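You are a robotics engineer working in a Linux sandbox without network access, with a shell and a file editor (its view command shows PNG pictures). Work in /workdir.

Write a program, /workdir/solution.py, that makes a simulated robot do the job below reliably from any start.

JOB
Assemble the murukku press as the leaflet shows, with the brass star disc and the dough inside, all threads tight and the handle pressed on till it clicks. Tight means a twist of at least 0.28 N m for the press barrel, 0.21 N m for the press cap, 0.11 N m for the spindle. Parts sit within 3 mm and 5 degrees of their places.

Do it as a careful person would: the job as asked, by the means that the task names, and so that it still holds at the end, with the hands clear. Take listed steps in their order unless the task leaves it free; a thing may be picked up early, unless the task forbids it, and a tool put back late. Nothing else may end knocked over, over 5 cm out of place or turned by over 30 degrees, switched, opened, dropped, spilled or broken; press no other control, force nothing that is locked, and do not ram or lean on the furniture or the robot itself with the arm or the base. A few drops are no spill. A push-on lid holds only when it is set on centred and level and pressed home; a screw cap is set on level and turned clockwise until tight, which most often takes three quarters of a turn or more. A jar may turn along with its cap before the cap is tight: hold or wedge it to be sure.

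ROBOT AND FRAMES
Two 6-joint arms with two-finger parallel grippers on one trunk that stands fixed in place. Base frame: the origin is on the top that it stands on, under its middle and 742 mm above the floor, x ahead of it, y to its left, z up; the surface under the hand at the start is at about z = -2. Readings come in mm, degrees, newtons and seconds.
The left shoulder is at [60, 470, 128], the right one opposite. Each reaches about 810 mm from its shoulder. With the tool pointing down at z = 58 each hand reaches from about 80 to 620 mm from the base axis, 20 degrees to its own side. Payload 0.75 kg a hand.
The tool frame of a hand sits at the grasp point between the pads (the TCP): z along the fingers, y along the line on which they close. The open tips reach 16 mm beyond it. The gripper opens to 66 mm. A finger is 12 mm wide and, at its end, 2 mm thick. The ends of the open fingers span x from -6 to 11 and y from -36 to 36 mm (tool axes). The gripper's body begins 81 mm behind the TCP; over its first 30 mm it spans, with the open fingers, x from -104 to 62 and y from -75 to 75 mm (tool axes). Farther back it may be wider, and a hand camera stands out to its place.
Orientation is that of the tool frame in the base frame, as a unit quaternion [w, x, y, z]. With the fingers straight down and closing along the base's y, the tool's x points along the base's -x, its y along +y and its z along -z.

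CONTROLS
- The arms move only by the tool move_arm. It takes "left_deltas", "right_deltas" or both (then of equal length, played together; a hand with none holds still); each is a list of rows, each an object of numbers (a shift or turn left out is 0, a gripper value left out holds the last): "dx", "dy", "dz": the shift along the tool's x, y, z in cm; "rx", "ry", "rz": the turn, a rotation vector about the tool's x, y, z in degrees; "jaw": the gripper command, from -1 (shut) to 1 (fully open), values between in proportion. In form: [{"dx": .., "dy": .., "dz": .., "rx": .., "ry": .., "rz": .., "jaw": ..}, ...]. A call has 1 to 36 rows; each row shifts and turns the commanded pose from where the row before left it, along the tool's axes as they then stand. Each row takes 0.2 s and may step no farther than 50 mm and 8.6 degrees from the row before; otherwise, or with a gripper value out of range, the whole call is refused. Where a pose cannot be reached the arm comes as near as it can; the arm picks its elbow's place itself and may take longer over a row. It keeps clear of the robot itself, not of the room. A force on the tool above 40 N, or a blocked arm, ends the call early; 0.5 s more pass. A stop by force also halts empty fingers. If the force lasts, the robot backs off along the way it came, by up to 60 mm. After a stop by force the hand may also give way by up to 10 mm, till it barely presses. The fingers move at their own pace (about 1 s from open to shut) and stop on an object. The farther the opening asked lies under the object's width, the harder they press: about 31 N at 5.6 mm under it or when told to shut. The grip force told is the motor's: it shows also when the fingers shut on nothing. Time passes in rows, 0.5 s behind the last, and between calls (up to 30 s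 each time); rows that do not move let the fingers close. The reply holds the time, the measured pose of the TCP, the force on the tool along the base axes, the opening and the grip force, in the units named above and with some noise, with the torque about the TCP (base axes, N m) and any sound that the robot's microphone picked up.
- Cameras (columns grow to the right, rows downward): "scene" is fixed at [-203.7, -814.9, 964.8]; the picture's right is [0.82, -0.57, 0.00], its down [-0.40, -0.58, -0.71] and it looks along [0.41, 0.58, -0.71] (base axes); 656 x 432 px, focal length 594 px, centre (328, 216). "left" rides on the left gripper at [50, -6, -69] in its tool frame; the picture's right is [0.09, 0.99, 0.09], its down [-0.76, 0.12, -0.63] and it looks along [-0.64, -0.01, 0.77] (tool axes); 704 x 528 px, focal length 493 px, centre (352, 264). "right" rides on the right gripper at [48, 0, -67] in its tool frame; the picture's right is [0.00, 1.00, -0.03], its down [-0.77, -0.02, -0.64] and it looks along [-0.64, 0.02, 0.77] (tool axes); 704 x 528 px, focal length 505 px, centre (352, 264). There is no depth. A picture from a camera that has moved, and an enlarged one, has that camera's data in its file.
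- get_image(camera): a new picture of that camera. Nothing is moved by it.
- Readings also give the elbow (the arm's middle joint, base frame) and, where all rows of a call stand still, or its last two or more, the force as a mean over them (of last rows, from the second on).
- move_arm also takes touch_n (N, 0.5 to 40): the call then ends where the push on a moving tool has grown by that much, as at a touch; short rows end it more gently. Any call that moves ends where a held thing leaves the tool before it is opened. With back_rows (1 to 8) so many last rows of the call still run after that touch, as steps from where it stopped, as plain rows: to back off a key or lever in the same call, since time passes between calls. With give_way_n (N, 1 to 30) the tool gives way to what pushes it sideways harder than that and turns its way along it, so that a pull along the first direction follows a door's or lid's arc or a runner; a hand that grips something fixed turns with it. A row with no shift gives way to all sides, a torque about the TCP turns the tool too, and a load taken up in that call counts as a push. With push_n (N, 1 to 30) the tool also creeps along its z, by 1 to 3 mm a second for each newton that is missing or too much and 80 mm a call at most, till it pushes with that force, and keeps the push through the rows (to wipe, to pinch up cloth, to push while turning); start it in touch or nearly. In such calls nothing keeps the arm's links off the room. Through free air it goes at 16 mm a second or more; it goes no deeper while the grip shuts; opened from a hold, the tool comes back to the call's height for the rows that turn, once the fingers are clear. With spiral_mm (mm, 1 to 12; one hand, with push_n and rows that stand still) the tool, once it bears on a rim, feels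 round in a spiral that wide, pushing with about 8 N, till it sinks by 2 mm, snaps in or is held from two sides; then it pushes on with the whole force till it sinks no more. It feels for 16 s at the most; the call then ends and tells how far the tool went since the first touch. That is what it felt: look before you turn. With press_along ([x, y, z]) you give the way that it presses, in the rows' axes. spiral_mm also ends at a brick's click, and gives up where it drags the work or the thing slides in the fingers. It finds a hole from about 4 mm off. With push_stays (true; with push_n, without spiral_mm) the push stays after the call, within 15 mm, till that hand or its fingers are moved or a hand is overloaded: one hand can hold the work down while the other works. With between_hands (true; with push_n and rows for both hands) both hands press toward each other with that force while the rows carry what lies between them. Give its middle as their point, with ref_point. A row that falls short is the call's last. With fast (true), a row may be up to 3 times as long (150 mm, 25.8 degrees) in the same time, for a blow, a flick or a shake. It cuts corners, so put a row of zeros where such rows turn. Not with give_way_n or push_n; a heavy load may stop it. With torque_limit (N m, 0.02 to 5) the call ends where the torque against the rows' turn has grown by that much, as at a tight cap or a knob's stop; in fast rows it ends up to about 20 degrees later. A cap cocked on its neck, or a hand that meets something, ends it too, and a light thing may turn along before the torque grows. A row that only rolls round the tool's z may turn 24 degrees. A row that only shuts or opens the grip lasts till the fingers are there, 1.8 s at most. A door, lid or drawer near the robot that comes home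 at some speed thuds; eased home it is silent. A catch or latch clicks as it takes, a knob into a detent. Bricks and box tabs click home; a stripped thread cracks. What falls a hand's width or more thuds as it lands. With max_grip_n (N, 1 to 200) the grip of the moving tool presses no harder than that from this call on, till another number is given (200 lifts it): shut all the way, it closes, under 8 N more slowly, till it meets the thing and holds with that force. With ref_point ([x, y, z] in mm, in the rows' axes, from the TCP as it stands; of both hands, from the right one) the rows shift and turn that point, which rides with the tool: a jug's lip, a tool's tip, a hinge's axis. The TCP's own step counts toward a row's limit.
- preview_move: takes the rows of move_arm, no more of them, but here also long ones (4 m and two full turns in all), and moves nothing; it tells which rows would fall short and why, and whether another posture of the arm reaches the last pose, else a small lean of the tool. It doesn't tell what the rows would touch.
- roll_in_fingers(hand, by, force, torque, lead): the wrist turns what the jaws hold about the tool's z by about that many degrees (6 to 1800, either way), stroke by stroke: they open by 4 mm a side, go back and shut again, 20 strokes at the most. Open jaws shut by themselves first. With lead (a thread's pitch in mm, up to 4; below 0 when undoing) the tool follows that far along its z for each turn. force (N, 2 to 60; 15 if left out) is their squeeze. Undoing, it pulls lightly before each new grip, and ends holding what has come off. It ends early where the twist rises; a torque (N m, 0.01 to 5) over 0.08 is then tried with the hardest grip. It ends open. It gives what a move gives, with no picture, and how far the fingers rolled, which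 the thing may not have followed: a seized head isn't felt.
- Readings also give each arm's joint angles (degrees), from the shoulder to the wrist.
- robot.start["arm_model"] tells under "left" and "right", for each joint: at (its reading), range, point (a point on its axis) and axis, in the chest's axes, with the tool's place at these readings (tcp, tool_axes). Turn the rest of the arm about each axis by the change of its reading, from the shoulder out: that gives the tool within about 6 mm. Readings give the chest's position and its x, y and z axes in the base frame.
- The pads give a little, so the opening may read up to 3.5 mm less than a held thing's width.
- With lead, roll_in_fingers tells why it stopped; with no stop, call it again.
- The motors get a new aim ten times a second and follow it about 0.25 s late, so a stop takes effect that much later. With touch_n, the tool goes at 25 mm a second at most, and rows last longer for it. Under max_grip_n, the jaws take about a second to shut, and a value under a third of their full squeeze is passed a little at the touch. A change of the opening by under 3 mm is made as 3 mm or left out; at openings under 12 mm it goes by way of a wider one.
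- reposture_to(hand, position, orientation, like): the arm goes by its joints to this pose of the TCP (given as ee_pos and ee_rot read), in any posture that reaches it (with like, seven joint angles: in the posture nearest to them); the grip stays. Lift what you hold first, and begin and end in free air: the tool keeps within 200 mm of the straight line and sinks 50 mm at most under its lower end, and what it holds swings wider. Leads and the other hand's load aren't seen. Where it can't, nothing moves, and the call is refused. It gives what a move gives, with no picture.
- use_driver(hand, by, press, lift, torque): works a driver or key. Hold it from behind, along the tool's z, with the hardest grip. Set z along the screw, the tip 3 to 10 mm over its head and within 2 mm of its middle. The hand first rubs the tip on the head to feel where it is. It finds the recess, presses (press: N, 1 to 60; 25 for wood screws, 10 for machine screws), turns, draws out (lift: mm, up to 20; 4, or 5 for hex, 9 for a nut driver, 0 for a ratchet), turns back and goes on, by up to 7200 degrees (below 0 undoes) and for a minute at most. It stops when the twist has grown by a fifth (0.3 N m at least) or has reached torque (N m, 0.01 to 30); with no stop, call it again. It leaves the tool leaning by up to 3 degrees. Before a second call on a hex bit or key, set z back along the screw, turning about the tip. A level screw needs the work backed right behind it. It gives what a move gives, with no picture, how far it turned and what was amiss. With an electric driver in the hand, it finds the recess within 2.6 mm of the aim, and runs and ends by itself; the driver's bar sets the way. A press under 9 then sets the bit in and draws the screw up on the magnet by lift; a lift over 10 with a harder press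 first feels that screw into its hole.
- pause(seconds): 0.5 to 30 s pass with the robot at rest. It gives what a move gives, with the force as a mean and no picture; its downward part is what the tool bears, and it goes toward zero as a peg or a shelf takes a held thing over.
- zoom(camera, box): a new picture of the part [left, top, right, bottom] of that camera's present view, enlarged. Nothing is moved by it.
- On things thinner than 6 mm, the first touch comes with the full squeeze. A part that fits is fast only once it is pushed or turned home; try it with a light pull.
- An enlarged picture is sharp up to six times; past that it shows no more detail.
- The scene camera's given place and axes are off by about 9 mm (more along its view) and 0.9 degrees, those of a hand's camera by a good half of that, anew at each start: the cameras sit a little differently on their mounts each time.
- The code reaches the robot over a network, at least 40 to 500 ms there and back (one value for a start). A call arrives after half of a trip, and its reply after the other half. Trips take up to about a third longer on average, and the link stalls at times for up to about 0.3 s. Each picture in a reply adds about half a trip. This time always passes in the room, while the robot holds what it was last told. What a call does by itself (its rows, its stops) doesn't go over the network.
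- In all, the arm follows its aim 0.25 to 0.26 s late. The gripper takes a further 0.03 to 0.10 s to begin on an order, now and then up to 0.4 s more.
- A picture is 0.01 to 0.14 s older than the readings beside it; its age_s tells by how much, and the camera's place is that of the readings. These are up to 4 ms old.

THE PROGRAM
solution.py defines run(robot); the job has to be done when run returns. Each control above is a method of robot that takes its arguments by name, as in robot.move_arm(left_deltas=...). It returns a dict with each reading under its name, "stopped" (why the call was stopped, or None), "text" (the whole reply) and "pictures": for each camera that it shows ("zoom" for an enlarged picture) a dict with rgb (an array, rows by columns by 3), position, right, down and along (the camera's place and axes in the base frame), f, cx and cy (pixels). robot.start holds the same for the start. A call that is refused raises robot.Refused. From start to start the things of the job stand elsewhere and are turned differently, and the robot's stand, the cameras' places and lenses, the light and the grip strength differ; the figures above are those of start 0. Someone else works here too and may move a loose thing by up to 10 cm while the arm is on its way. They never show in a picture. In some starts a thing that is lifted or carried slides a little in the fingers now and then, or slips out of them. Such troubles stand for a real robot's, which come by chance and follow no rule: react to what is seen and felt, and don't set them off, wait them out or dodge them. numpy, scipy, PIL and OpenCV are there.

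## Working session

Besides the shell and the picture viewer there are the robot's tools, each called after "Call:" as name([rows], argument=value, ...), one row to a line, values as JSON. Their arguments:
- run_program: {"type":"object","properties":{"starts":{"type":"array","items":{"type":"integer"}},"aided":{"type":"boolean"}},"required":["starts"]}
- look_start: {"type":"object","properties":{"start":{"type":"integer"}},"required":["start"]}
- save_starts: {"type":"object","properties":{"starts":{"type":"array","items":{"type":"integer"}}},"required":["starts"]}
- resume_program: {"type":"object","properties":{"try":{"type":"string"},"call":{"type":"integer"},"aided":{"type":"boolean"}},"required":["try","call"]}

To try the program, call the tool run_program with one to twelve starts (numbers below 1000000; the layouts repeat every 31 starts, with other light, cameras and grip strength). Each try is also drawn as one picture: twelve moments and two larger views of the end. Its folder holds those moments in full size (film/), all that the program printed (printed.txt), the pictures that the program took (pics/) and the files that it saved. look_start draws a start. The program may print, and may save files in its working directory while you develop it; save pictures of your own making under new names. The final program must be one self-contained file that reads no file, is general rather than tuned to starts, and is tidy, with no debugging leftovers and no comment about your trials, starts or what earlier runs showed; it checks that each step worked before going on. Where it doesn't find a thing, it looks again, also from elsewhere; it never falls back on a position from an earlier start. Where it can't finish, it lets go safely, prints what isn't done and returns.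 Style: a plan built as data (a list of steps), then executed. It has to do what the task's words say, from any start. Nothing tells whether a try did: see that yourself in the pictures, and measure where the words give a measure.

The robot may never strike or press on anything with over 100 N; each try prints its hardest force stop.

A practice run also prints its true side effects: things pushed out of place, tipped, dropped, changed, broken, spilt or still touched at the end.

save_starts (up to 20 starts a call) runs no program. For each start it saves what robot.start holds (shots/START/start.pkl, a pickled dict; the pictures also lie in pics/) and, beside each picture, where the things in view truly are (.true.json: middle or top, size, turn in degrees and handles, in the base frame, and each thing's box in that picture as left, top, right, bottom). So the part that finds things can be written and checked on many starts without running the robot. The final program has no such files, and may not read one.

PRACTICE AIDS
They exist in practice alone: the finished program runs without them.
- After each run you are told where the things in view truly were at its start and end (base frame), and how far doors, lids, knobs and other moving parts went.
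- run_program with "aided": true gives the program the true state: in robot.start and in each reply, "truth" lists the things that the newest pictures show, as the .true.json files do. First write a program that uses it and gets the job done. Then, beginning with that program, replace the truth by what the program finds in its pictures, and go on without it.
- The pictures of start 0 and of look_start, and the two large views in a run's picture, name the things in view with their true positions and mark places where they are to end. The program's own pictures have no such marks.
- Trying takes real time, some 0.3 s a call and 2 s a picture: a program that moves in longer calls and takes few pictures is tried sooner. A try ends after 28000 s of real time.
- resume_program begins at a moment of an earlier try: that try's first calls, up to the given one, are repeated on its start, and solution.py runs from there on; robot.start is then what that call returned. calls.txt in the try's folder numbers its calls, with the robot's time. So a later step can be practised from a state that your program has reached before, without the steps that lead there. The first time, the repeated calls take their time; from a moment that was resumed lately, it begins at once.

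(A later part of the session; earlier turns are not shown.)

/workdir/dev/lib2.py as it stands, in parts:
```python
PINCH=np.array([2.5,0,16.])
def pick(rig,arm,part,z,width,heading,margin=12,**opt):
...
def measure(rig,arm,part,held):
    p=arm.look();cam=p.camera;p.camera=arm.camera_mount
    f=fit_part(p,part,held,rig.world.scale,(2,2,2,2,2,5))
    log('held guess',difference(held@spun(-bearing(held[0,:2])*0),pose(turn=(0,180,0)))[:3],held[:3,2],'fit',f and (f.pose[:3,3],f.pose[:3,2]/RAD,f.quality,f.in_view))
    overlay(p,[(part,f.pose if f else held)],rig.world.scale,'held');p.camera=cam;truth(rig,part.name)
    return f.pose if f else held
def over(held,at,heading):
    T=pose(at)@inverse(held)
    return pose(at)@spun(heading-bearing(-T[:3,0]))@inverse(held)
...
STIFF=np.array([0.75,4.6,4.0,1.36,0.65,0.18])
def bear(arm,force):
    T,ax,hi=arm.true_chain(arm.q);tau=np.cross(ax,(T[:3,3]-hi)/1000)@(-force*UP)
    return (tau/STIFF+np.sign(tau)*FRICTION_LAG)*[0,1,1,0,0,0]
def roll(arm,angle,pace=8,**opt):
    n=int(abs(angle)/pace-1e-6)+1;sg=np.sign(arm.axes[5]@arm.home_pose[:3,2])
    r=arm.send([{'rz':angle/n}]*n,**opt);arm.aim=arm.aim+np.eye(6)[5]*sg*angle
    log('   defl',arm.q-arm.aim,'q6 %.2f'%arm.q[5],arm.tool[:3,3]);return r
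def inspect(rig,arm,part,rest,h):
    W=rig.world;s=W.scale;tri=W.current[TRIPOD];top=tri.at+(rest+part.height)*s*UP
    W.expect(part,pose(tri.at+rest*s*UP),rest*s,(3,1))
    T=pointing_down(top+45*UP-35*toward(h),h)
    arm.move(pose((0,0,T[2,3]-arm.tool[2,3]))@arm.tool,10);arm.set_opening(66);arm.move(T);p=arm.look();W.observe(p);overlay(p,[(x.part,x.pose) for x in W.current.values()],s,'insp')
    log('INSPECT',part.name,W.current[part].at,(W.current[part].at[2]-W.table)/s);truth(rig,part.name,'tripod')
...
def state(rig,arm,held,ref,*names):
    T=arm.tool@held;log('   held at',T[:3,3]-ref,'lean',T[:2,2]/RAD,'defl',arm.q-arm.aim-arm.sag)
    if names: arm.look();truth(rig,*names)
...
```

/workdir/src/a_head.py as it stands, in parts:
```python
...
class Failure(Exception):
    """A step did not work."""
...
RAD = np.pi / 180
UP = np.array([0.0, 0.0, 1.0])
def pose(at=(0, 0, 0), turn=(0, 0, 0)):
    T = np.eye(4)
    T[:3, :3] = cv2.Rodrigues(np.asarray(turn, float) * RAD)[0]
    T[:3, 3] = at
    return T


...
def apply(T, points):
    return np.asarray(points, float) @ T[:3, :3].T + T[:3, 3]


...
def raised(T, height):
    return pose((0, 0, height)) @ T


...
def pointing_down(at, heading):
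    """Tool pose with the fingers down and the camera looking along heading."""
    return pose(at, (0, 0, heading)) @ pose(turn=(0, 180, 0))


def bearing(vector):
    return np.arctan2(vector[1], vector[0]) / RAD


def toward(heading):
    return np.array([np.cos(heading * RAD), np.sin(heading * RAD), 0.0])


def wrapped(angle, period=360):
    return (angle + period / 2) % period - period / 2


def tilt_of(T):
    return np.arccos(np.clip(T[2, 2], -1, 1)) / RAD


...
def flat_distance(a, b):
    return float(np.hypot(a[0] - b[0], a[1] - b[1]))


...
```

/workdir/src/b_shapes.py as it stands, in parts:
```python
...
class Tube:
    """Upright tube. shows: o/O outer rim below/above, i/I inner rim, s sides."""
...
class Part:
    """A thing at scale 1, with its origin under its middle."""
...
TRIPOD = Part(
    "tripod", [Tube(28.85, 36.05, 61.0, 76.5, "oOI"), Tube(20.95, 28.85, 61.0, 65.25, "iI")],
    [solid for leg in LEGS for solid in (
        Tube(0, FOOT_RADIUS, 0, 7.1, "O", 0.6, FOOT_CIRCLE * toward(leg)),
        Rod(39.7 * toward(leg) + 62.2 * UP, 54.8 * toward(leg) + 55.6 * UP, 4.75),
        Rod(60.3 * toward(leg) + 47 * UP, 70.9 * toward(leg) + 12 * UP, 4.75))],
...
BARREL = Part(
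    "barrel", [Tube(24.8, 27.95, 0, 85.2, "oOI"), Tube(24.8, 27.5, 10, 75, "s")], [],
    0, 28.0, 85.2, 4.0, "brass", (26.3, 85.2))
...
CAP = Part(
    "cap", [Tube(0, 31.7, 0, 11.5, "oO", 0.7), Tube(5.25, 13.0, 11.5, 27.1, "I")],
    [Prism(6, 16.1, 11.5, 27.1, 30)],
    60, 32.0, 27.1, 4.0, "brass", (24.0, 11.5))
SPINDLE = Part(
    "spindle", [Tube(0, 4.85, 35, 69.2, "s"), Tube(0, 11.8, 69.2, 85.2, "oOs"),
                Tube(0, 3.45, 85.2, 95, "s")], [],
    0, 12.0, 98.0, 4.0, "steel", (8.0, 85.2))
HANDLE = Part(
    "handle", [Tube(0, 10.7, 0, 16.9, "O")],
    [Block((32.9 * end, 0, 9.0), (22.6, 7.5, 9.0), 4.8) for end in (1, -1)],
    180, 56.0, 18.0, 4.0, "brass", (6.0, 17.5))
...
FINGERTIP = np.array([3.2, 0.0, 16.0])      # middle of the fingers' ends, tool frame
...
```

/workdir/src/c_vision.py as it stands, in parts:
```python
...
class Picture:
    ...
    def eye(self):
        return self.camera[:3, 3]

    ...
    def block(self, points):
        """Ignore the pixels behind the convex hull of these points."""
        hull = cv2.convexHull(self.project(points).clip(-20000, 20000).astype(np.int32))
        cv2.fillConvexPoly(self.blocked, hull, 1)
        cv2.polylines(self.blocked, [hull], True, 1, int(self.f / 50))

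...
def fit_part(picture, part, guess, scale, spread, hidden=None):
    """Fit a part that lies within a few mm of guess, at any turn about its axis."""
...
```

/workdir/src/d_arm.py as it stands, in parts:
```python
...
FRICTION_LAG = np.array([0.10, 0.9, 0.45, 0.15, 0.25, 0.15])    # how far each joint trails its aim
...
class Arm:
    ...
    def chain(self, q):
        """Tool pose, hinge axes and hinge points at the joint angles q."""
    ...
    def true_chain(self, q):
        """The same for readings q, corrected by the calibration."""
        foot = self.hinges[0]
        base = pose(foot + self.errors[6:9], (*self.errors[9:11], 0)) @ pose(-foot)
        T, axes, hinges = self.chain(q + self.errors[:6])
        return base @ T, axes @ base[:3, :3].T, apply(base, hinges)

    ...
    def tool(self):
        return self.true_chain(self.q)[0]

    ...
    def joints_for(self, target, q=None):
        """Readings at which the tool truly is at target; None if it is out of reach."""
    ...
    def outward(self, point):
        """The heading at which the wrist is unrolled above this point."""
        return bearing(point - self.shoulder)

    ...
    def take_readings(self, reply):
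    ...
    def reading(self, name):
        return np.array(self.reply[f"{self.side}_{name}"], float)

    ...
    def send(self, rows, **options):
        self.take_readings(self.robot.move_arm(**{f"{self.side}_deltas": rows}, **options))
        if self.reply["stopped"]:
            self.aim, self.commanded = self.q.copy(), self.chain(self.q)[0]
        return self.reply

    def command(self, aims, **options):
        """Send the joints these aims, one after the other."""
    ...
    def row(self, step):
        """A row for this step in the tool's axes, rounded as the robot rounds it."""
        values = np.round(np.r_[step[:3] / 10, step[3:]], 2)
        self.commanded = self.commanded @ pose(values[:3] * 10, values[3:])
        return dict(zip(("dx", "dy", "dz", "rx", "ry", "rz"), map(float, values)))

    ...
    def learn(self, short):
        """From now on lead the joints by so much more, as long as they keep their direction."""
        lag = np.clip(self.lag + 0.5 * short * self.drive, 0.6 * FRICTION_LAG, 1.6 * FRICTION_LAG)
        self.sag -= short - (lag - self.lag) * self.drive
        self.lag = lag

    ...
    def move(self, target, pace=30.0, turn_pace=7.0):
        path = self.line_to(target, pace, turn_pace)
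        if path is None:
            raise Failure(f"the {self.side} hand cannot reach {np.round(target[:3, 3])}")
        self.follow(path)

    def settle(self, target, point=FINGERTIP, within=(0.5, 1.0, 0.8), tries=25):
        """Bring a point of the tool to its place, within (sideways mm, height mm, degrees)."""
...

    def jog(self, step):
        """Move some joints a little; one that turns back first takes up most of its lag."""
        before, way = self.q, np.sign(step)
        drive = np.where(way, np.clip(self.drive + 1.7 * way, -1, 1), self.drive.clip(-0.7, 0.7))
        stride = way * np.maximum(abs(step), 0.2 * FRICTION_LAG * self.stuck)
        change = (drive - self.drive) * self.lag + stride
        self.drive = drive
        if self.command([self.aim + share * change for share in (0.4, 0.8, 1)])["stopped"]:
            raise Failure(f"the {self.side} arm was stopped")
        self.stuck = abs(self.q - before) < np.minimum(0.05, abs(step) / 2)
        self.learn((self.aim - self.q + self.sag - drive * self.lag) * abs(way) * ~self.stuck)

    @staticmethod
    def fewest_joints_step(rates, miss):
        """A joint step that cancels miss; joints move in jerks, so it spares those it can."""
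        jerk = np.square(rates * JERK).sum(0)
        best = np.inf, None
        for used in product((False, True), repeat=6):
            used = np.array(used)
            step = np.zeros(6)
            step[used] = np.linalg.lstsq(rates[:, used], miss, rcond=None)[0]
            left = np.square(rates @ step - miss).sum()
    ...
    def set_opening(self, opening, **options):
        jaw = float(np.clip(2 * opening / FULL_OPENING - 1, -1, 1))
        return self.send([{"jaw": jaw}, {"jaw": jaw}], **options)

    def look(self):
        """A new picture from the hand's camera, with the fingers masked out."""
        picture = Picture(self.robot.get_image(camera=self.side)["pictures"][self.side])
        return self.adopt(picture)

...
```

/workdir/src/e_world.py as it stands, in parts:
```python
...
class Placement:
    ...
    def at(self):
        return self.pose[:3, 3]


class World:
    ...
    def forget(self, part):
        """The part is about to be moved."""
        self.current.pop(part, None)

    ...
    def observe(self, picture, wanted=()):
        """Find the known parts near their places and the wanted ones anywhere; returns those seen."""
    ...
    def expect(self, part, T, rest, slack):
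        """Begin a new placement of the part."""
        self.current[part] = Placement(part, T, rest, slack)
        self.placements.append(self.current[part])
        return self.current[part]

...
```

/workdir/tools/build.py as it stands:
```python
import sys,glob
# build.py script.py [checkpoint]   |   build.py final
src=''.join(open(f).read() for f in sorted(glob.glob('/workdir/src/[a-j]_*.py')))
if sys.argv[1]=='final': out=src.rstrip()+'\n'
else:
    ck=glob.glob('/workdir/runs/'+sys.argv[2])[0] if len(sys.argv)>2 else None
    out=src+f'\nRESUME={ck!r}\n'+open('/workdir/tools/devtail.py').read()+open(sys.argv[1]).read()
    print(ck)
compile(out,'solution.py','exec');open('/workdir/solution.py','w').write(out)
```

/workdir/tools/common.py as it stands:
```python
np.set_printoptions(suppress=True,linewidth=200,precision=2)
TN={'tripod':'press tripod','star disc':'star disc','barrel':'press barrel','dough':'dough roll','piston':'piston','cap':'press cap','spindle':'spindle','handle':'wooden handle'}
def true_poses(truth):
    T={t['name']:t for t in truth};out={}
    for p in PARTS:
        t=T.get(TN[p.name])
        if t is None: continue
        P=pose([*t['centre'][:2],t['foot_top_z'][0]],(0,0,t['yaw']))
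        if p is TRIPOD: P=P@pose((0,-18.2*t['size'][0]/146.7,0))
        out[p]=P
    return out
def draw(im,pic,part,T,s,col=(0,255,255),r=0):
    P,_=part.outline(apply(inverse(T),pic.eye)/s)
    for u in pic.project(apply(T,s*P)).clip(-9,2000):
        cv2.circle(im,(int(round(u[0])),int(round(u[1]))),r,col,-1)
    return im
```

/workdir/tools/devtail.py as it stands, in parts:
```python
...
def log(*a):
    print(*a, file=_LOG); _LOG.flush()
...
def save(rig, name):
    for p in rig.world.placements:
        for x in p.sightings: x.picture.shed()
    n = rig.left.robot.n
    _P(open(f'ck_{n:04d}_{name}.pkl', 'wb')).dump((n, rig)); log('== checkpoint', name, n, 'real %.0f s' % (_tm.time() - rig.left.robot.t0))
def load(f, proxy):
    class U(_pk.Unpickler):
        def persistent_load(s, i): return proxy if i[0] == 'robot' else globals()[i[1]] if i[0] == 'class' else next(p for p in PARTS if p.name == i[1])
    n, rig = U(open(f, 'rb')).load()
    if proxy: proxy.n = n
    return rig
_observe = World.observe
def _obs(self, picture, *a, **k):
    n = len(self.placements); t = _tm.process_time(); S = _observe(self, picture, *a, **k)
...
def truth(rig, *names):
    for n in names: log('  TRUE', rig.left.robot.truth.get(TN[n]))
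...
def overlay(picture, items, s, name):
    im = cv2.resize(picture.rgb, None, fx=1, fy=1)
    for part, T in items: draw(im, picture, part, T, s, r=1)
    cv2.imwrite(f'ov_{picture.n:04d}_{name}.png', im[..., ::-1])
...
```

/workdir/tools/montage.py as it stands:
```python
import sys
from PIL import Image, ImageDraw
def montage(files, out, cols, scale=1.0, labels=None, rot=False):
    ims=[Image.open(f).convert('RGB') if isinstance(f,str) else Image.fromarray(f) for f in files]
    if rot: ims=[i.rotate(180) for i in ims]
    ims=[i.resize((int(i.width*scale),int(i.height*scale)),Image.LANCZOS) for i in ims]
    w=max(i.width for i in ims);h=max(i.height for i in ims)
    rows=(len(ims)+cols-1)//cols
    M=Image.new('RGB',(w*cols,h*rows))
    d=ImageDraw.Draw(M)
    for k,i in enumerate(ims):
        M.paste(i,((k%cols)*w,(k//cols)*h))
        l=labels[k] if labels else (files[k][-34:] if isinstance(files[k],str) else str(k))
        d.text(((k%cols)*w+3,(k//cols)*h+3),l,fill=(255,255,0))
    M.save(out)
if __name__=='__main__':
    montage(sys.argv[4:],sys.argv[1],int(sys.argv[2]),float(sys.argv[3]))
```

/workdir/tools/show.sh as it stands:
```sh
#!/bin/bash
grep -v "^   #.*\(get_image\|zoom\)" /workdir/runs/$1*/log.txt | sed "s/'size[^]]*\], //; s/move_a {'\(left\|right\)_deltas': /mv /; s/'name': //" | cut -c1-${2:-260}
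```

Call:
run_program(starts=[4], aided=true)

```text
start 4: the program ran to its end; ended at 89 s after 68 calls; force stops 0; side effects: none; picture: runs/019_start4/film.png
truly, at the start (base frame, mm): press tripod middle [414.0, 16.0, 39.0], turned 159.0 degrees; star disc middle [295.0, 317.0, 10.0], turned -117.0 degrees; dough roll middle [438.0, 355.0, 32.0], turned -128.0 degrees; piston middle [220.0, -182.0, 15.0], turned -51.0 degrees; press barrel middle [425.0, 256.0, 47.0], turned -96.0 degrees; press cap middle [406.0, -185.0, 16.0], turned -42.0 degrees; spindle middle [368.0, -309.0, 54.0], turned -69.0 degrees; wooden handle middle [255.0, -295.0, 11.0], turned 153.0 degrees; spindle tray middle [321.0, -241.0, 16.0], turned -96.0 degrees; disc tray middle [379.0, 348.0, 3.0], turned -107.0 degrees; noodle disc middle [328.0, 418.0, 10.0], turned -107.0 degrees; murukku press leaflet middle [633.0, 139.0, 130.0], turned -94.0 degrees
truly, at the end (base frame, mm): press tripod middle [414.0, 16.0, 39.0], turned 159.0 degrees; star disc middle [295.0, 317.0, 10.0], turned -117.0 degrees; dough roll middle [438.0, 355.0, 32.0], turned -128.0 degrees; piston middle [220.0, -182.0, 15.0], turned -51.0 degrees; press barrel middle [425.0, 256.0, 47.0], turned -96.0 degrees; press cap middle [406.0, -185.0, 16.0], turned -42.0 degrees; spindle middle [368.0, -309.0, 54.0], turned -69.0 degrees; wooden handle middle [255.0, -295.0, 11.0], turned 153.0 degrees; noodle disc middle [328.0, 418.0, 10.0], turned -107.0 degrees; disc tray middle [379.0, 348.0, 3.0], turned -107.0 degrees; spindle tray middle [321.0, -241.0, 16.0], turned -96.0 degrees
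```

```bash
cd /workdir && grep "^T" runs/019*/log.txt
```

```text
T 2  0.00/1 [ 0.00 -0.01  0.04 -0.00 -0.05] [ 0.01  0.04 -0.11] then [ 0.00  0.00  0.00] then [ 0.00  0.00  0.00]
T 2 -1.50/2 [-0.04 -1.39  0.21 -0.19 -0.14] [ 0.39 -2.22  9.86] then [-0.10 -0.30  2.29]
T 2  1.50/2 [-0.04 -1.72  0.37 -0.11 -0.46] [ 0.18 -2.04 11.64] then [ 0.00  0.00  0.00]
T 2 -1.50/2 [-0.00 -1.75  0.39 -0.13 -0.31] [-0.19 -2.57 11.70] then [ 0.00  0.11  0.17]
T 2  1.50/2 [-0.01 -1.78  0.40 -0.19 -0.36] [ 0.10 -2.55 11.87] then [ 0.00  0.00  0.00]
T 2 -1.50/8 [-0.14 -1.77  0.39 -0.02 -0.41] [ 0.56 -2.44 11.90] then [-0.00 -0.00  0.09]
T 2  1.50/8 [-0.07 -1.75  0.41 -0.21 -0.40] [ 0.62 -2.54 11.61] then [ 0.00  0.00  0.00]
T 2  0.10/1 [-0.07 -1.75  0.41 -0.21 -0.40] [ 0.62 -2.54 11.61] then [ 0.00  0.00  0.00]
T 2  0.10/1 [-0.08 -1.75  0.43 -0.21 -0.59] [ 0.82 -2.02 11.52] then [ 0.00  0.00  0.00]
T 2  0.10/1 [-0.11 -1.78  0.46 -0.03 -0.55] [ 0.41 -2.17 11.61] then [-0.09  0.00  0.00]
T 2  0.10/1 [-0.08 -1.77  0.45 -0.12 -0.47] [ 0.42 -2.39 11.62] then [ 0.00  0.00  0.00]
T 2  0.10/1 [-0.08 -1.77  0.45 -0.12 -0.47] [ 0.42 -2.39 11.62] then [ 0.00  0.00  0.00]
T 2  0.10/1 [-0.08 -1.78  0.55 -0.12 -0.57] [ 0.42 -2.39 11.11] then [-0.02  0.22 -0.12]
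T 3  0.10/1 [-0.08 -1.73  0.51 -0.09 -0.58] [ 0.40 -2.17 10.99] then [ 0.00  0.00  0.00]
T 3  0.10/1 [-0.08 -1.54  0.49 -0.12 -0.22] [ 0.20 -3.07  9.51] then [-0.09 -0.08  0.00]
T 3  0.10/1 [-0.07 -1.55  0.51 -0.12 -0.21] [ 0.12 -3.15  9.51] then [ 0.00  0.00  0.00]
T 3  0.10/1 [-0.07 -1.55  0.51 -0.12 -0.21] [ 0.12 -3.15  9.51] then [ 0.00  0.00  0.00]
T 3  0.10/1 [-0.11 -1.60  0.79 -0.10 -0.38] [ 0.29 -3.63  8.38] then [ 0.01 -0.07 -0.27]
T 3  0.10/1 [-0.11 -1.58  0.82 -0.11 -0.38] [ 0.30 -3.70  8.11] then [ 0.00  0.00  0.00]
T 3 -0.20/1 [-0.11 -1.58  0.82 -0.11 -0.38] [ 0.30 -3.70  8.11] then [ 0.00  0.00  0.00]
T 3 -0.20/1 [-0.11 -1.58  0.82 -0.11 -0.38] [ 0.30 -3.70  8.11] then [ 0.00  0.00  0.00]
T 3 -0.20/1 [-0.11 -1.57  0.81 -0.10 -0.39] [ 0.29 -3.62  8.10] then [ 0.00  0.00  0.00]
T 3 -0.20/1 [-0.11 -1.58  0.81 -0.10 -0.39] [ 0.29 -3.62  8.20] then [ 0.00  0.00  0.00]
T 3 -0.20/1 [-0.09 -1.54  0.23 -0.11 -0.28] [ 0.60 -2.04 10.91] then [ 0.00  0.00  0.00]
T 3 -0.20/1 [-0.09 -1.55  0.22 -0.11 -0.28] [ 0.60 -2.04 11.00] then [ 0.00  0.00  0.00]
T 3 -0.20/1 [-0.10 -1.55  0.01 -0.13 -0.36] [ 0.99 -1.15 12.18] then [-0.00  0.08 -0.00]
T 1  0.08/1 [-0.05 -1.54 -0.00 -0.14 -0.37] [ 0.67 -0.97 12.18] then [-0.09  0.00  0.00]
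T 1  0.08/1 [-0.04 -1.54  0.00 -0.13 -0.37] [ 0.58 -0.96 12.18] then [ 0.00  0.00  0.00]
T 1  0.08/1 [-0.01 -1.54  0.01 -0.10 -0.61] [ 0.41 -0.05 12.11] then [-0.00  0.08 -0.00]
T 1  0.08/1 [ 0.10 -1.55 -0.01 -0.10 -0.61] [-0.39  0.23 12.30] then [ 0.00  0.00  0.00]
T 1  0.08/1 [ 0.20 -1.53 -0.00 -0.11 -0.62] [-1.10  0.43 12.11] then [ 0.00  0.00  0.00]
T 1  0.08/1 [ 0.20 -1.52 -0.01 -0.10 -0.63] [-1.09  0.51 12.11] then [ 0.00  0.00  0.00]
```

```bash
cd /workdir && python - <<'EOF'
s=open('src/d_arm.py').read()
a=s.index("    def jog(");b=s.index("    @staticmethod\n    def fewest")
s=s[:a]+'''    def jog(self, step):
        """Move some joints a little; one that turns back first takes up its lag."""
        before, way = self.q, np.sign(step)
        drive = np.where(way, way, self.drive.clip(-0.7, 0.7))
        stride = np.where(self.stuck, way * np.maximum(abs(step) / 2, 0.2 * FRICTION_LAG), 0.8 * step)
        change = (drive - self.drive) * self.lag + stride
        self.drive = drive
        if self.command([self.aim + change / 2, self.aim + change])["stopped"]:
            raise Failure(f"the {self.side} arm was stopped")
        self.stuck = (self.q - before) * way < np.minimum(0.06, abs(step) / 2)
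        self.learn(0.7 * (self.aim - self.q + self.sag - drive * self.lag) * abs(way) * ~self.stuck)

'''+s[b:]
open('src/d_arm.py','w').write(s)
s=open('tools/devtail.py').read()
s=s.replace("    if proxy: proxy.n = n\n","""    if proxy: proxy.n = n
    for a in rig.arms:
        if not hasattr(a,'lag'): a.lag=FRICTION_LAG.copy();a.stuck=np.zeros(6,bool);a.commanded=a.chain(a.aim)[0]
""")
open('tools/devtail.py','w').write(s)
EOF
cat >> dev/lib2.py <<'EOF'
def resync(arm):
    T=arm.commanded=arm.chain(arm.q-arm.sag)[0];arm.aim=arm.q-arm.sag;arm.drive*=0
    arm.take_readings(arm.robot.reposture_to(hand=arm.side,position=T[:3,3].tolist(),orientation=np.roll(Rotation.from_matrix(T[:3,:3]).as_quat(),1).tolist()))
def qroll(arm,angle,pace=20,**opt):
    n=int(abs(angle)/pace-1e-6)+1
    rows=[arm.row(np.array([0,0,0,0,0,angle/n])) for _ in range(n)];arm.aim=arm.aim+np.eye(6)[5]*sum(r['rz'] for r in rows)
    arm.send(rows,**opt);return arm.aim[5]-arm.q[5]
def screw(rig,arm,part,wide,stroke,push,axis,z,pitch,chunk=60,n=8,lim=1.3,step=60,**opt):
    for k in range(n):
        h=bearing(-arm.tool[:3,0]);G=pointing_down(np.r_[axis[:2],z+16],h)
        arm.settle(G,np.array([0,0,10.]),(1.5,2,1.2))
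        back=step*np.floor((170+arm.q[5])/step)
        base=qroll(arm,-back)+0.15 if back>0 else -arm.sag[5]
        log('before grip',arm.tool[:3,3]-G[:3,3],base)
        arm.set_opening(0,**opt);free=arm.aim.copy();rest=arm.aim-arm.drive*arm.lag;arm.command([rest+f*bear(arm,push) for f in(.5,1)]);D=[];P=[]
        for i in range(stroke//chunk):
            D.append(qroll(arm,chunk,15)-base);P.append(apply(arm.tool,(0,0,10)))
            if D[-1]>lim: break
        axis=np.mean(P,0);z-=pitch*len(D)*chunk/360
        log('STROKE',np.array(D),axis,P[-1][2]-P[0][2],arm.opening,arm.reading('ft_torque'))
        arm.look();truth(rig,part.name,'tripod')
        if D[-1]>lim: return True
        arm.command([np.r_[free[:5],arm.aim[5]]]*2);arm.set_opening(wide)
EOF
cat dev/lib2.py - > dev/s7.py <<'EOF'
def script(rig):
    W=rig.world;s=W.scale;arm=rig.right;resync(arm)
    c=W.current[CAP];h=arm.outward(c.at);y=bearing(c.pose[:3,0]);h=h+wrapped(y+30-h,60)
    z=c.at[2]+16*s;G=pointing_down(np.r_[c.at[:2],z+16],h);arm.set_opening(50)
    arm.move(raised(G,20));arm.move(raised(G,2),6)
    screw(rig,arm,CAP,50,240,5,c.at,z,2,30)
    save(rig,'captight')
    qroll(arm,arm.q[5]-arm.aim[5]);arm.command([arm.q-arm.sag]*2);arm.set_opening(50)
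    inspect(rig,arm,CAP,146,h)
    PINCH[0]=1.5
    held=rig.held=pick(rig,arm,SPINDLE,71*s,24*s,90,20)
    save(rig,'spindleheld')
EOF
python tools/build.py dev/s7.py '015*/ck_0469*'
```

```text
/workdir/runs/015_start2/ck_0469_capdone.pkl
```

Call:
resume_program(try="015_start2", call=469, aided=true)

```text
start 2: the program ran to its end; ended at 718 s after 33 calls; force stops 0; side effects: press spindle is still touched; picture: runs/020_start2/film.png
truly, at the start (base frame, mm): press tripod middle [351.0, -43.0, 29.0], turned -161.0 degrees; star disc middle [242.0, 211.0, 5.0], turned 101.0 degrees; dough roll middle [367.0, 288.0, 24.0], turned 29.0 degrees; piston middle [285.0, -291.0, 7.0], turned 103.0 degrees; press barrel middle [366.0, 183.0, 37.0], turned -47.0 degrees; press cap middle [419.0, -227.0, 9.0], turned 124.0 degrees; spindle middle [458.0, -344.0, 44.0], turned -40.0 degrees; wooden handle middle [320.0, -383.0, 4.0], turned -164.0 degrees; disc tray middle [315.0, 259.0, -2.0], turned -93.0 degrees; noodle disc middle [243.0, 313.0, 5.0], turned -93.0 degrees; murukku press leaflet middle [604.0, 23.0, 124.0], turned -84.0 degrees; spindle tray middle [373.0, -309.0, 8.0], turned -76.0 degrees
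truly, at the end (base frame, mm): press tripod middle [172.0, -32.0, 29.0], turned 83.0 degrees; press barrel middle [190.0, -34.0, 101.0], turned 18.0 degrees; spindle middle [458.0, -344.0, 87.0], turned -40.0 degrees; wooden handle middle [319.0, -383.0, 4.0], turned -164.0 degrees; spindle tray middle [373.0, -309.0, 8.0], turned -76.0 degrees; noodle disc middle [243.0, 313.0, 5.0], turned -93.0 degrees; disc tray middle [315.0, 259.0, -2.0], turned -93.0 degrees; napkin middle [359.0, -570.0, 14.0], its own corners [[359.0, -552.0, -8.0], [357.0, -671.0, 0.0], [395.0, -684.0, -8.0], [426.0, -448.0, -8.0]], 30% lying open; murukku press leaflet middle [604.0, 23.0, 124.0], turned -84.0 degrees
```

```bash
cd /workdir && bash tools/show.sh 020 200 | grep -v "^   #.*g[0-9.]*  $"
```

```text
  settled True 3 calls, miss [-0.23 -0.86 -1.04 -0.49  0.22  0.17] sag [ 0.02  0.69  0.32 -0.15 -0.02  0.12]
before grip [ 0.41 -1.16 -1.95] -0.6451506706573639
STROKE [2.37] [192.25 -32.06 155.45] 0.0 26.7 [-0.06  0.23  0.42]
  TRUE {'press cap', 'centre': [190.0, -34.0, 150.0], 'yaw': -80.0, 'tilt': 0, 'foot_top_z': [136.0, 163.0]}
  TRUE {'press tripod', 'centre': [172.0, -32.0, 29.0], 'yaw': 83.0, 'tilt': 0, 'foot_top_z': [-9.0, 67.0]}
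== checkpoint captight 481 real 13 s
  seen cap:0.94/1.0 | cost 165.1 s 0.983 table -8.0 new [] slack [-0.   -0.   -0.01  0.    0.   -0.  ] 0.6s
INSPECT cap [194.13 -31.81 136.97] 147.44183635138307
  TRUE {'press cap', 'centre': [190.0, -34.0, 150.0], 'yaw': -80.0, 'tilt': 0, 'foot_top_z': [136.0, 163.0]}
  TRUE {'press tripod', 'centre': [172.0, -32.0, 29.0], 'yaw': 83.0, 'tilt': 0, 'foot_top_z': [-9.0, 67.0]}
  seen spindle:0.86/1.0 | cost 166.6 s 0.983 table -8.0 new [] slack [ 0.09 -0.02  0.01 -0.   -0.01 -0.  ] 0.3s
  settled True 1 calls, miss [-0.28 -0.27 -0.57  0.12  0.34  0.08] sag [-0.1   1.04  0.62 -0.08 -0.16 -0.24]
  seen spindle:0.87/1.0 | cost 167.3 s 0.983 table -8.0 new [] slack [ 0.11  0.07  0.05  0.01 -0.01 -0.  ] 0.3s
  settled True 3 calls, miss [ 0.47 -0.08  0.48 -0.12  0.16  0.02] sag [ 0.04  1.29  0.32 -0.1   0.06  0.11]
held guess [ 1.1  -0.37 86.16] [ 0.    0.01 -1.  ] fit (array([ 1.04, -0.07, 86.84]), array([  0.08,  -0.  , -57.3 ]), 0.7272727272727273, 0.6666666666666666)
  TRUE {'spindle', 'centre': [458.0, -344.0, 87.0], 'yaw': -40.0, 'tilt': 1, 'foot_top_z': [39.0, 136.0]}
== checkpoint spindleheld 502 real 38 s
```

```bash
cd /workdir && ls runs/020*/ov*; python tools/montage.py tmp/m.png 2 0.9 $(ls runs/020*/pics/*right.png | tail -1) runs/020*/ov*insp.png
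```

```text
runs/020_start2/ov_0488_insp.png
runs/020_start2/ov_0495_pre.png
runs/020_start2/ov_0502_held.png
```

View /workdir/tmp/m.png

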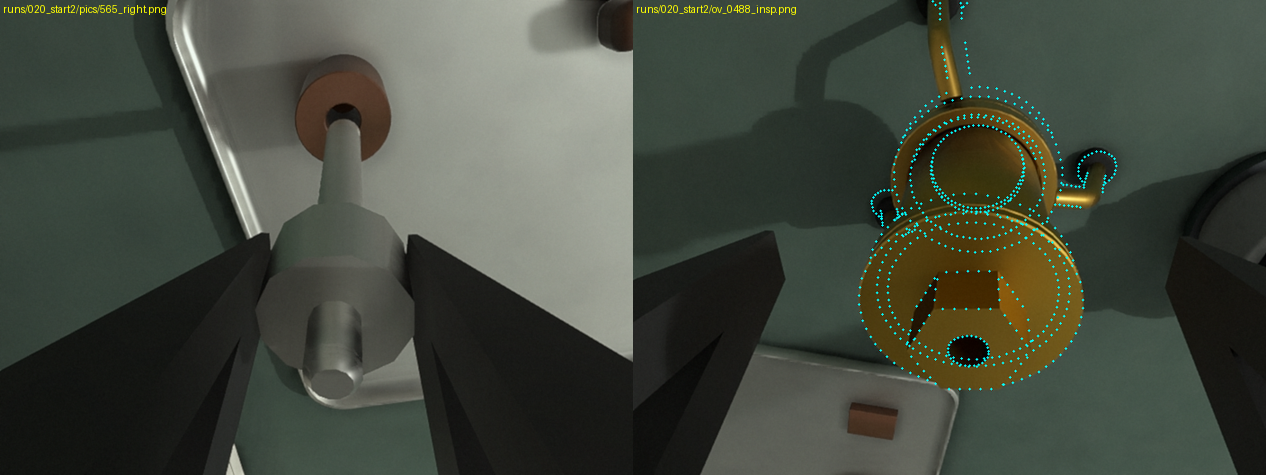

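```bash
cd /workdir && cat >> dev/lib2.py <<'EOF'
SPH=Part("spindle", [Tube(0, 4.85, 0, 35, "os"),Tube(0, 4.85, 35, 69.2, "s"), Tube(0, 11.8, 69.2, 85.2, "oOs"),Tube(0, 3.45, 85.2, 95, "s")], [],0, 12.0, 98.0, 4.0, "steel", (8.0, 85.2))
def arc(arm,T,point,height):
    q=arm.joints_for(T,arm.q);L=flat_distance(apply(T,point),arm.shoulder)
    return arm.true_chain(q-np.eye(6)[1]*height/L/RAD)[0]
def dip(arm,point,z,force):
    p=apply(arm.tool,point);L=flat_distance(p,arm.shoulder)
    ch=(1-arm.drive[1])*arm.lag[1]+(p[2]-z)/L/RAD+force*L/1000/STIFF[1];arm.drive[1]=1;n=int(ch/0.2)+2
    arm.command([arm.aim+np.eye(6)[1]*ch*k/n for k in range(1,n+1)]);log('DIP',apply(arm.tool,point)-p,'above goal',apply(arm.tool,point)[2]-z)
EOF
cat dev/lib2.py - > dev/s8.py <<'EOF'
def script(rig):
    W=rig.world;s=W.scale;arm=rig.right;held=rig.held
    for p in(TRIPOD,BARREL): W.forget(p)
    h=arm.outward(W.current[CAP].at)+120
    top=lambda:apply(W.current[CAP].pose,27.1*s*UP)
    T=over(held,top(),h);arm.move(pose((0,0,T[2,3]+12-arm.tool[2,3]))@arm.tool);held=measure(rig,arm,SPH,held);T=over(held,top(),h)
    arm.move(raised(T,14));arm.move(arc(arm,T,held[:3,3],5),5)
    p=arm.look();cam=p.camera;p.camera=arm.camera_mount;f=fit_part(p,SPH,held,s,(1,1,1,1,1,5));log(f.pose[:3,3],f.quality);p.camera=cam
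    for r,a,b in((4.85,0,69),(12,69,98)): p.block(apply(arm.tool@held,s*np.array([r*toward(k)+z*UP for k in range(0,360,15) for z in(a,b)])))
    g=fit_part(p,CAP,W.current[CAP].pose,s,(3,3,0.3,0.2,0.2,5));log('cap now',g.pose[:3,3]-W.current[CAP].at,g.quality,g.in_view)
    overlay(p,[(CAP,g.pose),(SPH,arm.tool@f.pose)],s,'hover')
    arm.settle(arc(arm,T,held[:3,3],4),held[:3,3],(0.5,1.5,0.8));save(rig,'hover')
    for d in(3,7,12):
        dip(arm,held[:3,3],top()[2]-d,2 if d==3 else 0);state(rig,arm,held,top(),'spindle','cap')
        if apply(arm.tool,held[:3,3])[2]>top()[2]-d: break
    save(rig,'dipped')
EOF
python tools/build.py dev/s8.py '020*/ck_0502*'
```

```text
/workdir/runs/020_start2/ck_0502_spindleheld.pkl
```

Call:
resume_program(try="020_start2", call=502, aided=true)

```text
start 2: the program ran to its end; ended at 739 s after 16 calls; force stops 0; side effects: press spindle is still touched; picture: runs/021_start2/film.png
truly, at the start (base frame, mm): press tripod middle [351.0, -43.0, 29.0], turned -161.0 degrees; star disc middle [242.0, 211.0, 5.0], turned 101.0 degrees; dough roll middle [367.0, 288.0, 24.0], turned 29.0 degrees; piston middle [285.0, -291.0, 7.0], turned 103.0 degrees; press barrel middle [366.0, 183.0, 37.0], turned -47.0 degrees; press cap middle [419.0, -227.0, 9.0], turned 124.0 degrees; spindle middle [458.0, -344.0, 44.0], turned -40.0 degrees; wooden handle middle [320.0, -383.0, 4.0], turned -164.0 degrees; disc tray middle [315.0, 259.0, -2.0], turned -93.0 degrees; noodle disc middle [243.0, 313.0, 5.0], turned -93.0 degrees; murukku press leaflet middle [604.0, 23.0, 124.0], turned -84.0 degrees; spindle tray middle [373.0, -309.0, 8.0], turned -76.0 degrees
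truly, at the end (base frame, mm): press tripod middle [172.0, -32.0, 29.0], turned 83.0 degrees; star disc middle [191.0, -34.0, 58.0], turned -32.0 degrees; press barrel middle [190.0, -34.0, 101.0], turned 18.0 degrees; press cap middle [190.0, -34.0, 150.0], turned -80.0 degrees; spindle middle [191.0, -33.0, 209.0], turned 63.0 degrees; wooden handle middle [319.0, -383.0, 4.0], turned -164.0 degrees; noodle disc middle [243.0, 313.0, 5.0], turned -93.0 degrees; disc tray middle [315.0, 259.0, -2.0], turned -93.0 degrees; spindle tray middle [373.0, -309.0, 8.0], turned -76.0 degrees; murukku press leaflet middle [604.0, 23.0, 124.0], turned -84.0 degrees
```

```bash
cd /workdir && bash tools/show.sh 021 200 | grep -v "^   #.*g[0-9.]*  $"; python tools/montage.py tmp/m.png 2 0.9 runs/021*/ov*hover.png $(ls runs/021*/pics/*right.png | tail -1)
```

```text
held guess [ 1.04 -0.07 86.84] [ 0. -0. -1.] fit (array([ 0.66,  0.05, 86.81]), array([  0.37,  -0.15, -57.29]), 0.8780487804878049, 0.7884615384615384)
  TRUE {'spindle', 'centre': [457.0, -345.0, 223.0], 'yaw': -40.0, 'tilt': 1, 'foot_top_z': [174.0, 271.0]}
[ 0.81  0.02 86.7 ] 0.8170731707317073
cap now [-0.54  0.24 -0.3 ] 0.8625954198473282 0.8238993710691824
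  settled True 9 calls, miss [-0.29 -0.35 -0.34 -0.1  -0.2   0.12] sag [ 0.    1.35  0.42 -0.14  0.05 -0.05]
== checkpoint hover 516 real 18 s
DIP [ 0.52  1.64 -5.3 ] above goal 1.345338549011018
   held at [ 0.14  0.97 -1.65] lean [-0.21  0.15] defl [ 0.07 -1.49  0.2   0.04 -0.03  0.05]
  TRUE {'spindle', 'centre': [191.0, -33.0, 209.0], 'yaw': 63.0, 'tilt': 0, 'foot_top_z': [161.0, 257.0]}
  TRUE {'press cap', 'centre': [190.0, -34.0, 150.0], 'yaw': -80.0, 'tilt': 0, 'foot_top_z': [136.0, 163.0]}
== checkpoint dipped 518 real 20 s
```

View /workdir/tmp/m.png

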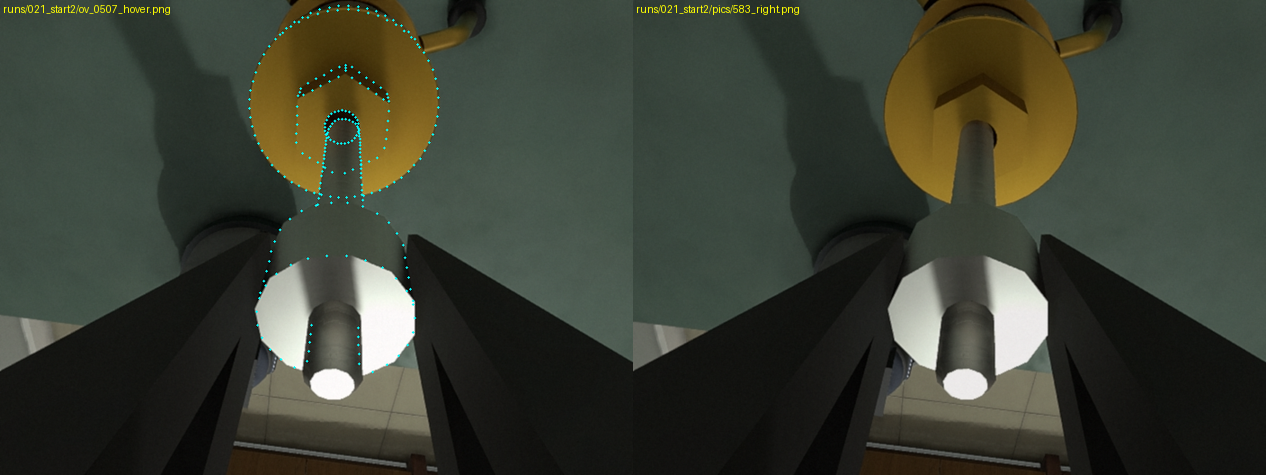

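```bash
cd /workdir && cat dev/lib2.py - > dev/s9.py <<'EOF'
def script(rig):
    W=rig.world;s=W.scale;arm=rig.right;held=rig.held;top=apply(W.current[CAP].pose,27.1*s*UP)
    log(arm.q)
    for k in range(6):
        d=qroll(arm,45,15);log('D %.2f'%d);state(rig,arm,held,top,*(['spindle'] if k%2 else []))
    a=arm.aim.copy()
    for d in(1.5,2.5,3.0):
        arm.command([a-np.eye(6)[1]*d]*2);state(rig,arm,held,top)
    arm.look();truth(rig,'spindle','cap')
    arm.command([a-np.eye(6)[1]*1.4]*2);arm.drive[1]=0;save(rig,'started')
    arm.set_opening(44)
    screw(rig,arm,SPINDLE,44,300,4,top,apply(arm.tool,FINGERTIP)[2],3,60,n=12,step=30)
    save(rig,'spindletight')
EOF
python tools/build.py dev/s9.py '021*/ck_0518*'
```

```text
/workdir/runs/021_start2/ck_0518_dipped.pkl
```

Call:
resume_program(try="021_start2", call=518, aided=true)

```text
start 2: the program ran to its end; ended at 819 s after 60 calls; force stops 0; side effects: press spindle is still touched; picture: runs/022_start2/film.png
truly, at the start (base frame, mm): press tripod middle [351.0, -43.0, 29.0], turned -161.0 degrees; star disc middle [242.0, 211.0, 5.0], turned 101.0 degrees; dough roll middle [367.0, 288.0, 24.0], turned 29.0 degrees; piston middle [285.0, -291.0, 7.0], turned 103.0 degrees; press barrel middle [366.0, 183.0, 37.0], turned -47.0 degrees; press cap middle [419.0, -227.0, 9.0], turned 124.0 degrees; spindle middle [458.0, -344.0, 44.0], turned -40.0 degrees; wooden handle middle [320.0, -383.0, 4.0], turned -164.0 degrees; disc tray middle [315.0, 259.0, -2.0], turned -93.0 degrees; noodle disc middle [243.0, 313.0, 5.0], turned -93.0 degrees; murukku press leaflet middle [604.0, 23.0, 124.0], turned -84.0 degrees; spindle tray middle [373.0, -309.0, 8.0], turned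 -76.0 degrees
truly, at the end (base frame, mm): press tripod middle [171.0, -33.0, 29.0], turned 79.0 degrees; star disc middle [189.0, -37.0, 58.0], turned -35.0 degrees; press barrel middle [188.0, -37.0, 101.0], turned 14.0 degrees; press cap middle [188.0, -37.0, 150.0], turned -84.0 degrees; spindle middle [188.0, -37.0, 188.0], turned -135.0 degrees; wooden handle middle [319.0, -383.0, 4.0], turned -164.0 degrees; noodle disc middle [243.0, 313.0, 5.0], turned -93.0 degrees; disc tray middle [315.0, 259.0, -2.0], turned -93.0 degrees; spindle tray middle [373.0, -309.0, 8.0], turned -76.0 degrees; murukku press leaflet middle [604.0, 23.0, 124.0], turned -84.0 degrees
```

```bash
cd /workdir && bash tools/show.sh 022 200 | grep -v "^   #.*g[0-9.]*  $" | grep -v "tripod\|settled"
```

```text
[  73.48   21.3    56.92   -1.12  103.49 -119.96]
D 0.26
   held at [ 0.21  0.5  -3.15] lean [-0.4   0.05] defl [ 0.08 -1.29  0.18  0.06  0.   -0.21]
D 0.63
   held at [-0.79  0.65 -6.47] lean [-0.18  0.3 ] defl [ 0.03 -0.87  0.17  0.26 -0.03 -0.59]
  TRUE {'spindle', 'centre': [189.0, -34.0, 204.0], 'yaw': -27.0, 'tilt': 0, 'foot_top_z': [156.0, 252.0]}
D 0.61
   held at [-1.48  0.02 -7.18] lean [-0.21  0.55] defl [ 0.   -0.77  0.15  0.25  0.14 -0.56]
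D 0.71
   held at [-1.72  0.63 -7.6 ] lean [-0.23  0.69] defl [-0.03 -0.68  0.08  0.27  0.18 -0.67]
  TRUE {'spindle', 'centre': [189.0, -33.0, 203.0], 'yaw': -117.0, 'tilt': 0, 'foot_top_z': [155.0, 251.0]}
D 0.70
   held at [-2.13  1.07 -7.98] lean [-0.09  0.94] defl [-0.03 -0.57 -0.01  0.35  0.35 -0.65]
D 0.65
   held at [-2.83  2.18 -8.68] lean [0.03 1.01] defl [ 0.13 -0.5   0.02  0.39  0.28 -0.6 ]
  TRUE {'spindle', 'centre': [188.0, -31.0, 202.0], 'yaw': 153.0, 'tilt': 1, 'foot_top_z': [154.0, 251.0]}
   held at [-2.84  1.94 -8.84] lean [0.02 1.06] defl [ 0.14  0.99  0.07  0.37  0.28 -0.23]
   held at [-2.71  1.77 -8.93] lean [0.01 1.03] defl [ 0.11  1.92  0.19  0.37  0.2  -0.18]
   held at [-2.61  1.69 -8.84] lean [0.01 1.03] defl [ 0.1   2.41  0.19  0.36  0.21 -0.18]
  TRUE {'spindle', 'centre': [188.0, -31.0, 202.0], 'yaw': 152.0, 'tilt': 1, 'foot_top_z': [154.0, 251.0]}
  TRUE {'press cap', 'centre': [188.0, -32.0, 150.0], 'yaw': -81.0, 'tilt': 1, 'foot_top_z': [137.0, 164.0]}
== checkpoint started 532 real 23 s
before grip [ 2.46 -0.94 -5.75] -0.5557481196115418
STROKE [1.23 1.07 1.2  0.9  1.02] [191.78 -31.2  222.68] -2.7166459641124163 22.6 [0.34 0.15 0.06]
  TRUE {'spindle', 'centre': [188.0, -34.0, 198.0], 'yaw': -140.0, 'tilt': 0, 'foot_top_z': [149.0, 246.0]}
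before grip [-1.01 -0.74 -5.44] -0.4752117802224859
STROKE [0.83 1.05 1.2  1.3  1.02] [191.01 -32.46 221.28] -2.947038838891615 22.6 [0.06 0.1  0.06]
  TRUE {'spindle', 'centre': [188.0, -35.0, 194.0], 'yaw': -83.0, 'tilt': 1, 'foot_top_z': [145.0, 242.0]}
before grip [-1.64  1.09  3.04] -0.5509790459692908
STROKE [1.05 1.17 0.99 1.17 0.87] [191.56 -34.   226.67] -3.3404004601687234 22.6 [-0.12  0.17  0.03]
  TRUE {'spindle', 'centre': [188.0, -37.0, 189.0], 'yaw': -22.0, 'tilt': 0, 'foot_top_z': [141.0, 238.0]}
before grip [-1.88  3.07  4.73] -0.7295098994959289
STROKE [1.02 2.44] [192.38 -34.27 227.02] -1.0289359485833813 22.6 [-0.01 -0.1   0.26]
  TRUE {'spindle', 'centre': [188.0, -37.0, 188.0], 'yaw': -135.0, 'tilt': 0, 'foot_top_z': [140.0, 236.0]}
== checkpoint spindletight 578 real 99 s
```

```bash
cd /workdir && cat dev/lib2.py - > dev/s10.py <<'EOF'
def script(rig):
    W=rig.world;s=W.scale;arm=rig.right
    def mz(): arm.take_readings(arm.robot.pause(seconds=0.5));return arm.reading('ft_torque')[2]
    for push,steps in((4,[1,1,2,4,20]),(12,[1,1,2,4,8,20])):
        a=arm.q-arm.sag+bear(arm,push);a[5]=arm.aim[5];arm.command([a]*2)
        for k in steps:
            d=qroll(arm,k,4);log('D',k,'%.2f'%d,arm.reading('ft_torque')[2],mz(),'%.2f'%(arm.aim[5]-arm.q[5]),arm.opening)
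        arm.look();truth(rig,'spindle','tripod')
    qroll(arm,arm.q[5]-arm.aim[5]);arm.command([arm.q-arm.sag]*2);arm.set_opening(50)
    at=apply(arm.tool,(0,0,10));h=arm.outward(at);W.forget(CAP)
    W.expect(CAP,pose((*at[:2],W.table+147.5*s)),147.5*s,(2,0.5));W.expect(SPINDLE,pose((*at[:2],W.table+151*s)),151*s,(3,0.5))
    arm.move(raised(arm.tool,40),10);arm.set_opening(66)
    for hh in(h,h+90):
        arm.move(pointing_down(np.r_[at[:2],W.table+249*s+30]-15*toward(hh),hh));p=arm.look();W.observe(p);overlay(p,[(x.part,x.pose) for x in W.current.values()],s,'insp')
        log(W.current[CAP].at,W.current[SPINDLE].at,(W.current[SPINDLE].at[2]-W.current[CAP].at[2])/s,tilt_of(W.current[SPINDLE].pose))
    save(rig,'spindledone')
    y=bearing(W.current[HANDLE].pose[:3,0]);PINCH[0]=3.2
    held=rig.held=pick(rig,arm,HANDLE,3*s,22*s,y if abs(wrapped(y-60))<90 else y+180,20)
    save(rig,'handleheld')
EOF
python tools/build.py dev/s10.py '022*/ck_0578*'
```

```text
/workdir/runs/022_start2/ck_0578_spindletight.pkl
```

Call:
resume_program(try="022_start2", call=578, aided=true)

```text
start 2: the program ran to its end; ended at 888 s after 55 calls; force stops 0; side effects: press handle is still touched; picture: runs/023_start2/film.png
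truly, at the start (base frame, mm): press tripod middle [351.0, -43.0, 29.0], turned -161.0 degrees; star disc middle [242.0, 211.0, 5.0], turned 101.0 degrees; dough roll middle [367.0, 288.0, 24.0], turned 29.0 degrees; piston middle [285.0, -291.0, 7.0], turned 103.0 degrees; press barrel middle [366.0, 183.0, 37.0], turned -47.0 degrees; press cap middle [419.0, -227.0, 9.0], turned 124.0 degrees; spindle middle [458.0, -344.0, 44.0], turned -40.0 degrees; wooden handle middle [320.0, -383.0, 4.0], turned -164.0 degrees; disc tray middle [315.0, 259.0, -2.0], turned -93.0 degrees; noodle disc middle [243.0, 313.0, 5.0], turned -93.0 degrees; murukku press leaflet middle [604.0, 23.0, 124.0], turned -84.0 degrees; spindle tray middle [373.0, -309.0, 8.0], turned -76.0 degrees
truly, at the end (base frame, mm): press tripod middle [171.0, -33.0, 29.0], turned 79.0 degrees; press barrel middle [188.0, -37.0, 101.0], turned 13.0 degrees; press cap middle [188.0, -37.0, 150.0], turned -85.0 degrees; spindle middle [188.0, -37.0, 188.0], turned -136.0 degrees; wooden handle middle [317.0, -384.0, 49.0], turned -164.0 degrees; spindle tray middle [372.0, -309.0, 8.0], turned -76.0 degrees; napkin middle [359.0, -570.0, 14.0], its own corners [[359.0, -552.0, -8.0], [357.0, -671.0, 0.0], [395.0, -684.0, -8.0], [426.0, -448.0, -8.0]], 30% lying open; noodle disc middle [243.0, 313.0, 5.0], turned -93.0 degrees; disc tray middle [315.0, 259.0, -2.0], turned -93.0 degrees
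```

```bash
cd /workdir && bash tools/show.sh 023 200 | grep -v "^   #.*g[0-9.]*  $" | grep -v "settled\|pause"; python tools/montage.py tmp/m.png 3 0.65 $(ls runs/023*/ov* | tail -3)
```

```text
D 1 1.34 0.35 0.34 1.09 22.6
D 1 1.13 0.27 0.27 1.04 22.3
D 2 1.06 0.27 0.24 0.87 22.3
D 4 0.97 0.24 0.2 0.79 22.3
D 20 0.80 0.18 0.16 0.70 22.6
  TRUE {'spindle', 'centre': [188.0, -37.0, 188.0], 'yaw': -136.0, 'tilt': 0, 'foot_top_z': [140.0, 236.0]}
  TRUE {'press tripod', 'centre': [171.0, -33.0, 29.0], 'yaw': 79.0, 'tilt': 0, 'foot_top_z': [-9.0, 67.0]}
D 1 0.68 0.12 0.15 0.50 22.6
D 1 0.53 0.15 0.09 0.22 22.6
D 2 0.89 0.26 0.2 0.80 22.6
D 4 1.31 0.29 0.26 1.12 22.6
D 8 0.99 0.24 0.18 0.78 22.6
D 20 1.19 0.27 0.22 1.01 22.3
  TRUE {'spindle', 'centre': [188.0, -37.0, 188.0], 'yaw': -136.0, 'tilt': 0, 'foot_top_z': [139.0, 236.0]}
  TRUE {'press tripod', 'centre': [171.0, -33.0, 29.0], 'yaw': 79.0, 'tilt': 0, 'foot_top_z': [-9.0, 67.0]}
  seen cap:0.91/0.8 spindle:0.83/1.0 | cost 167.0 s 0.983 table -7.9 new [] slack [-0.   -0.   -0.03  0.   -0.    0.  ] 0.4s
[191.81 -34.93 138.06] [191.9  -34.62 141.08] 3.0698672012616717 0.22893838378694273
  seen cap:0.84/0.9 spindle:0.88/1.0 | cost 175.0 s 0.983 table -7.9 new [] slack [-0.2  -0.17  0.15 -0.04  0.03  0.01] 0.5s
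[192.2  -34.37 137.23] [192.03 -34.35 141.26] 4.093136044515111 0.10279181103553876
== checkpoint spindledone 613 real 62 s
  seen handle:0.96/1.0 | cost 181.3 s 0.983 table -7.8 new [] slack [ 0.33  0.   -0.11  0.   -0.03 -0.  ] 0.4s
  seen handle:0.89/0.9 | cost 187.5 s 0.983 table -7.6 new [] slack [ 0.34 -0.01 -0.06 -0.   -0.02  0.01] 0.4s
held guess [ 2.57  0.27 18.76] [ 0. -0. -1.] fit (array([ 3.51,  0.01, 18.13]), array([ -1.06,   0.04, -57.29]), 0.9807692307692307, 0.6582278481012658)
  TRUE {'wooden handle', 'centre': [317.0, -384.0, 49.0], 'yaw': -164.0, 'tilt': 0, 'foot_top_z': [40.0, 58.0]}
== checkpoint handleheld 633 real 81 s
```

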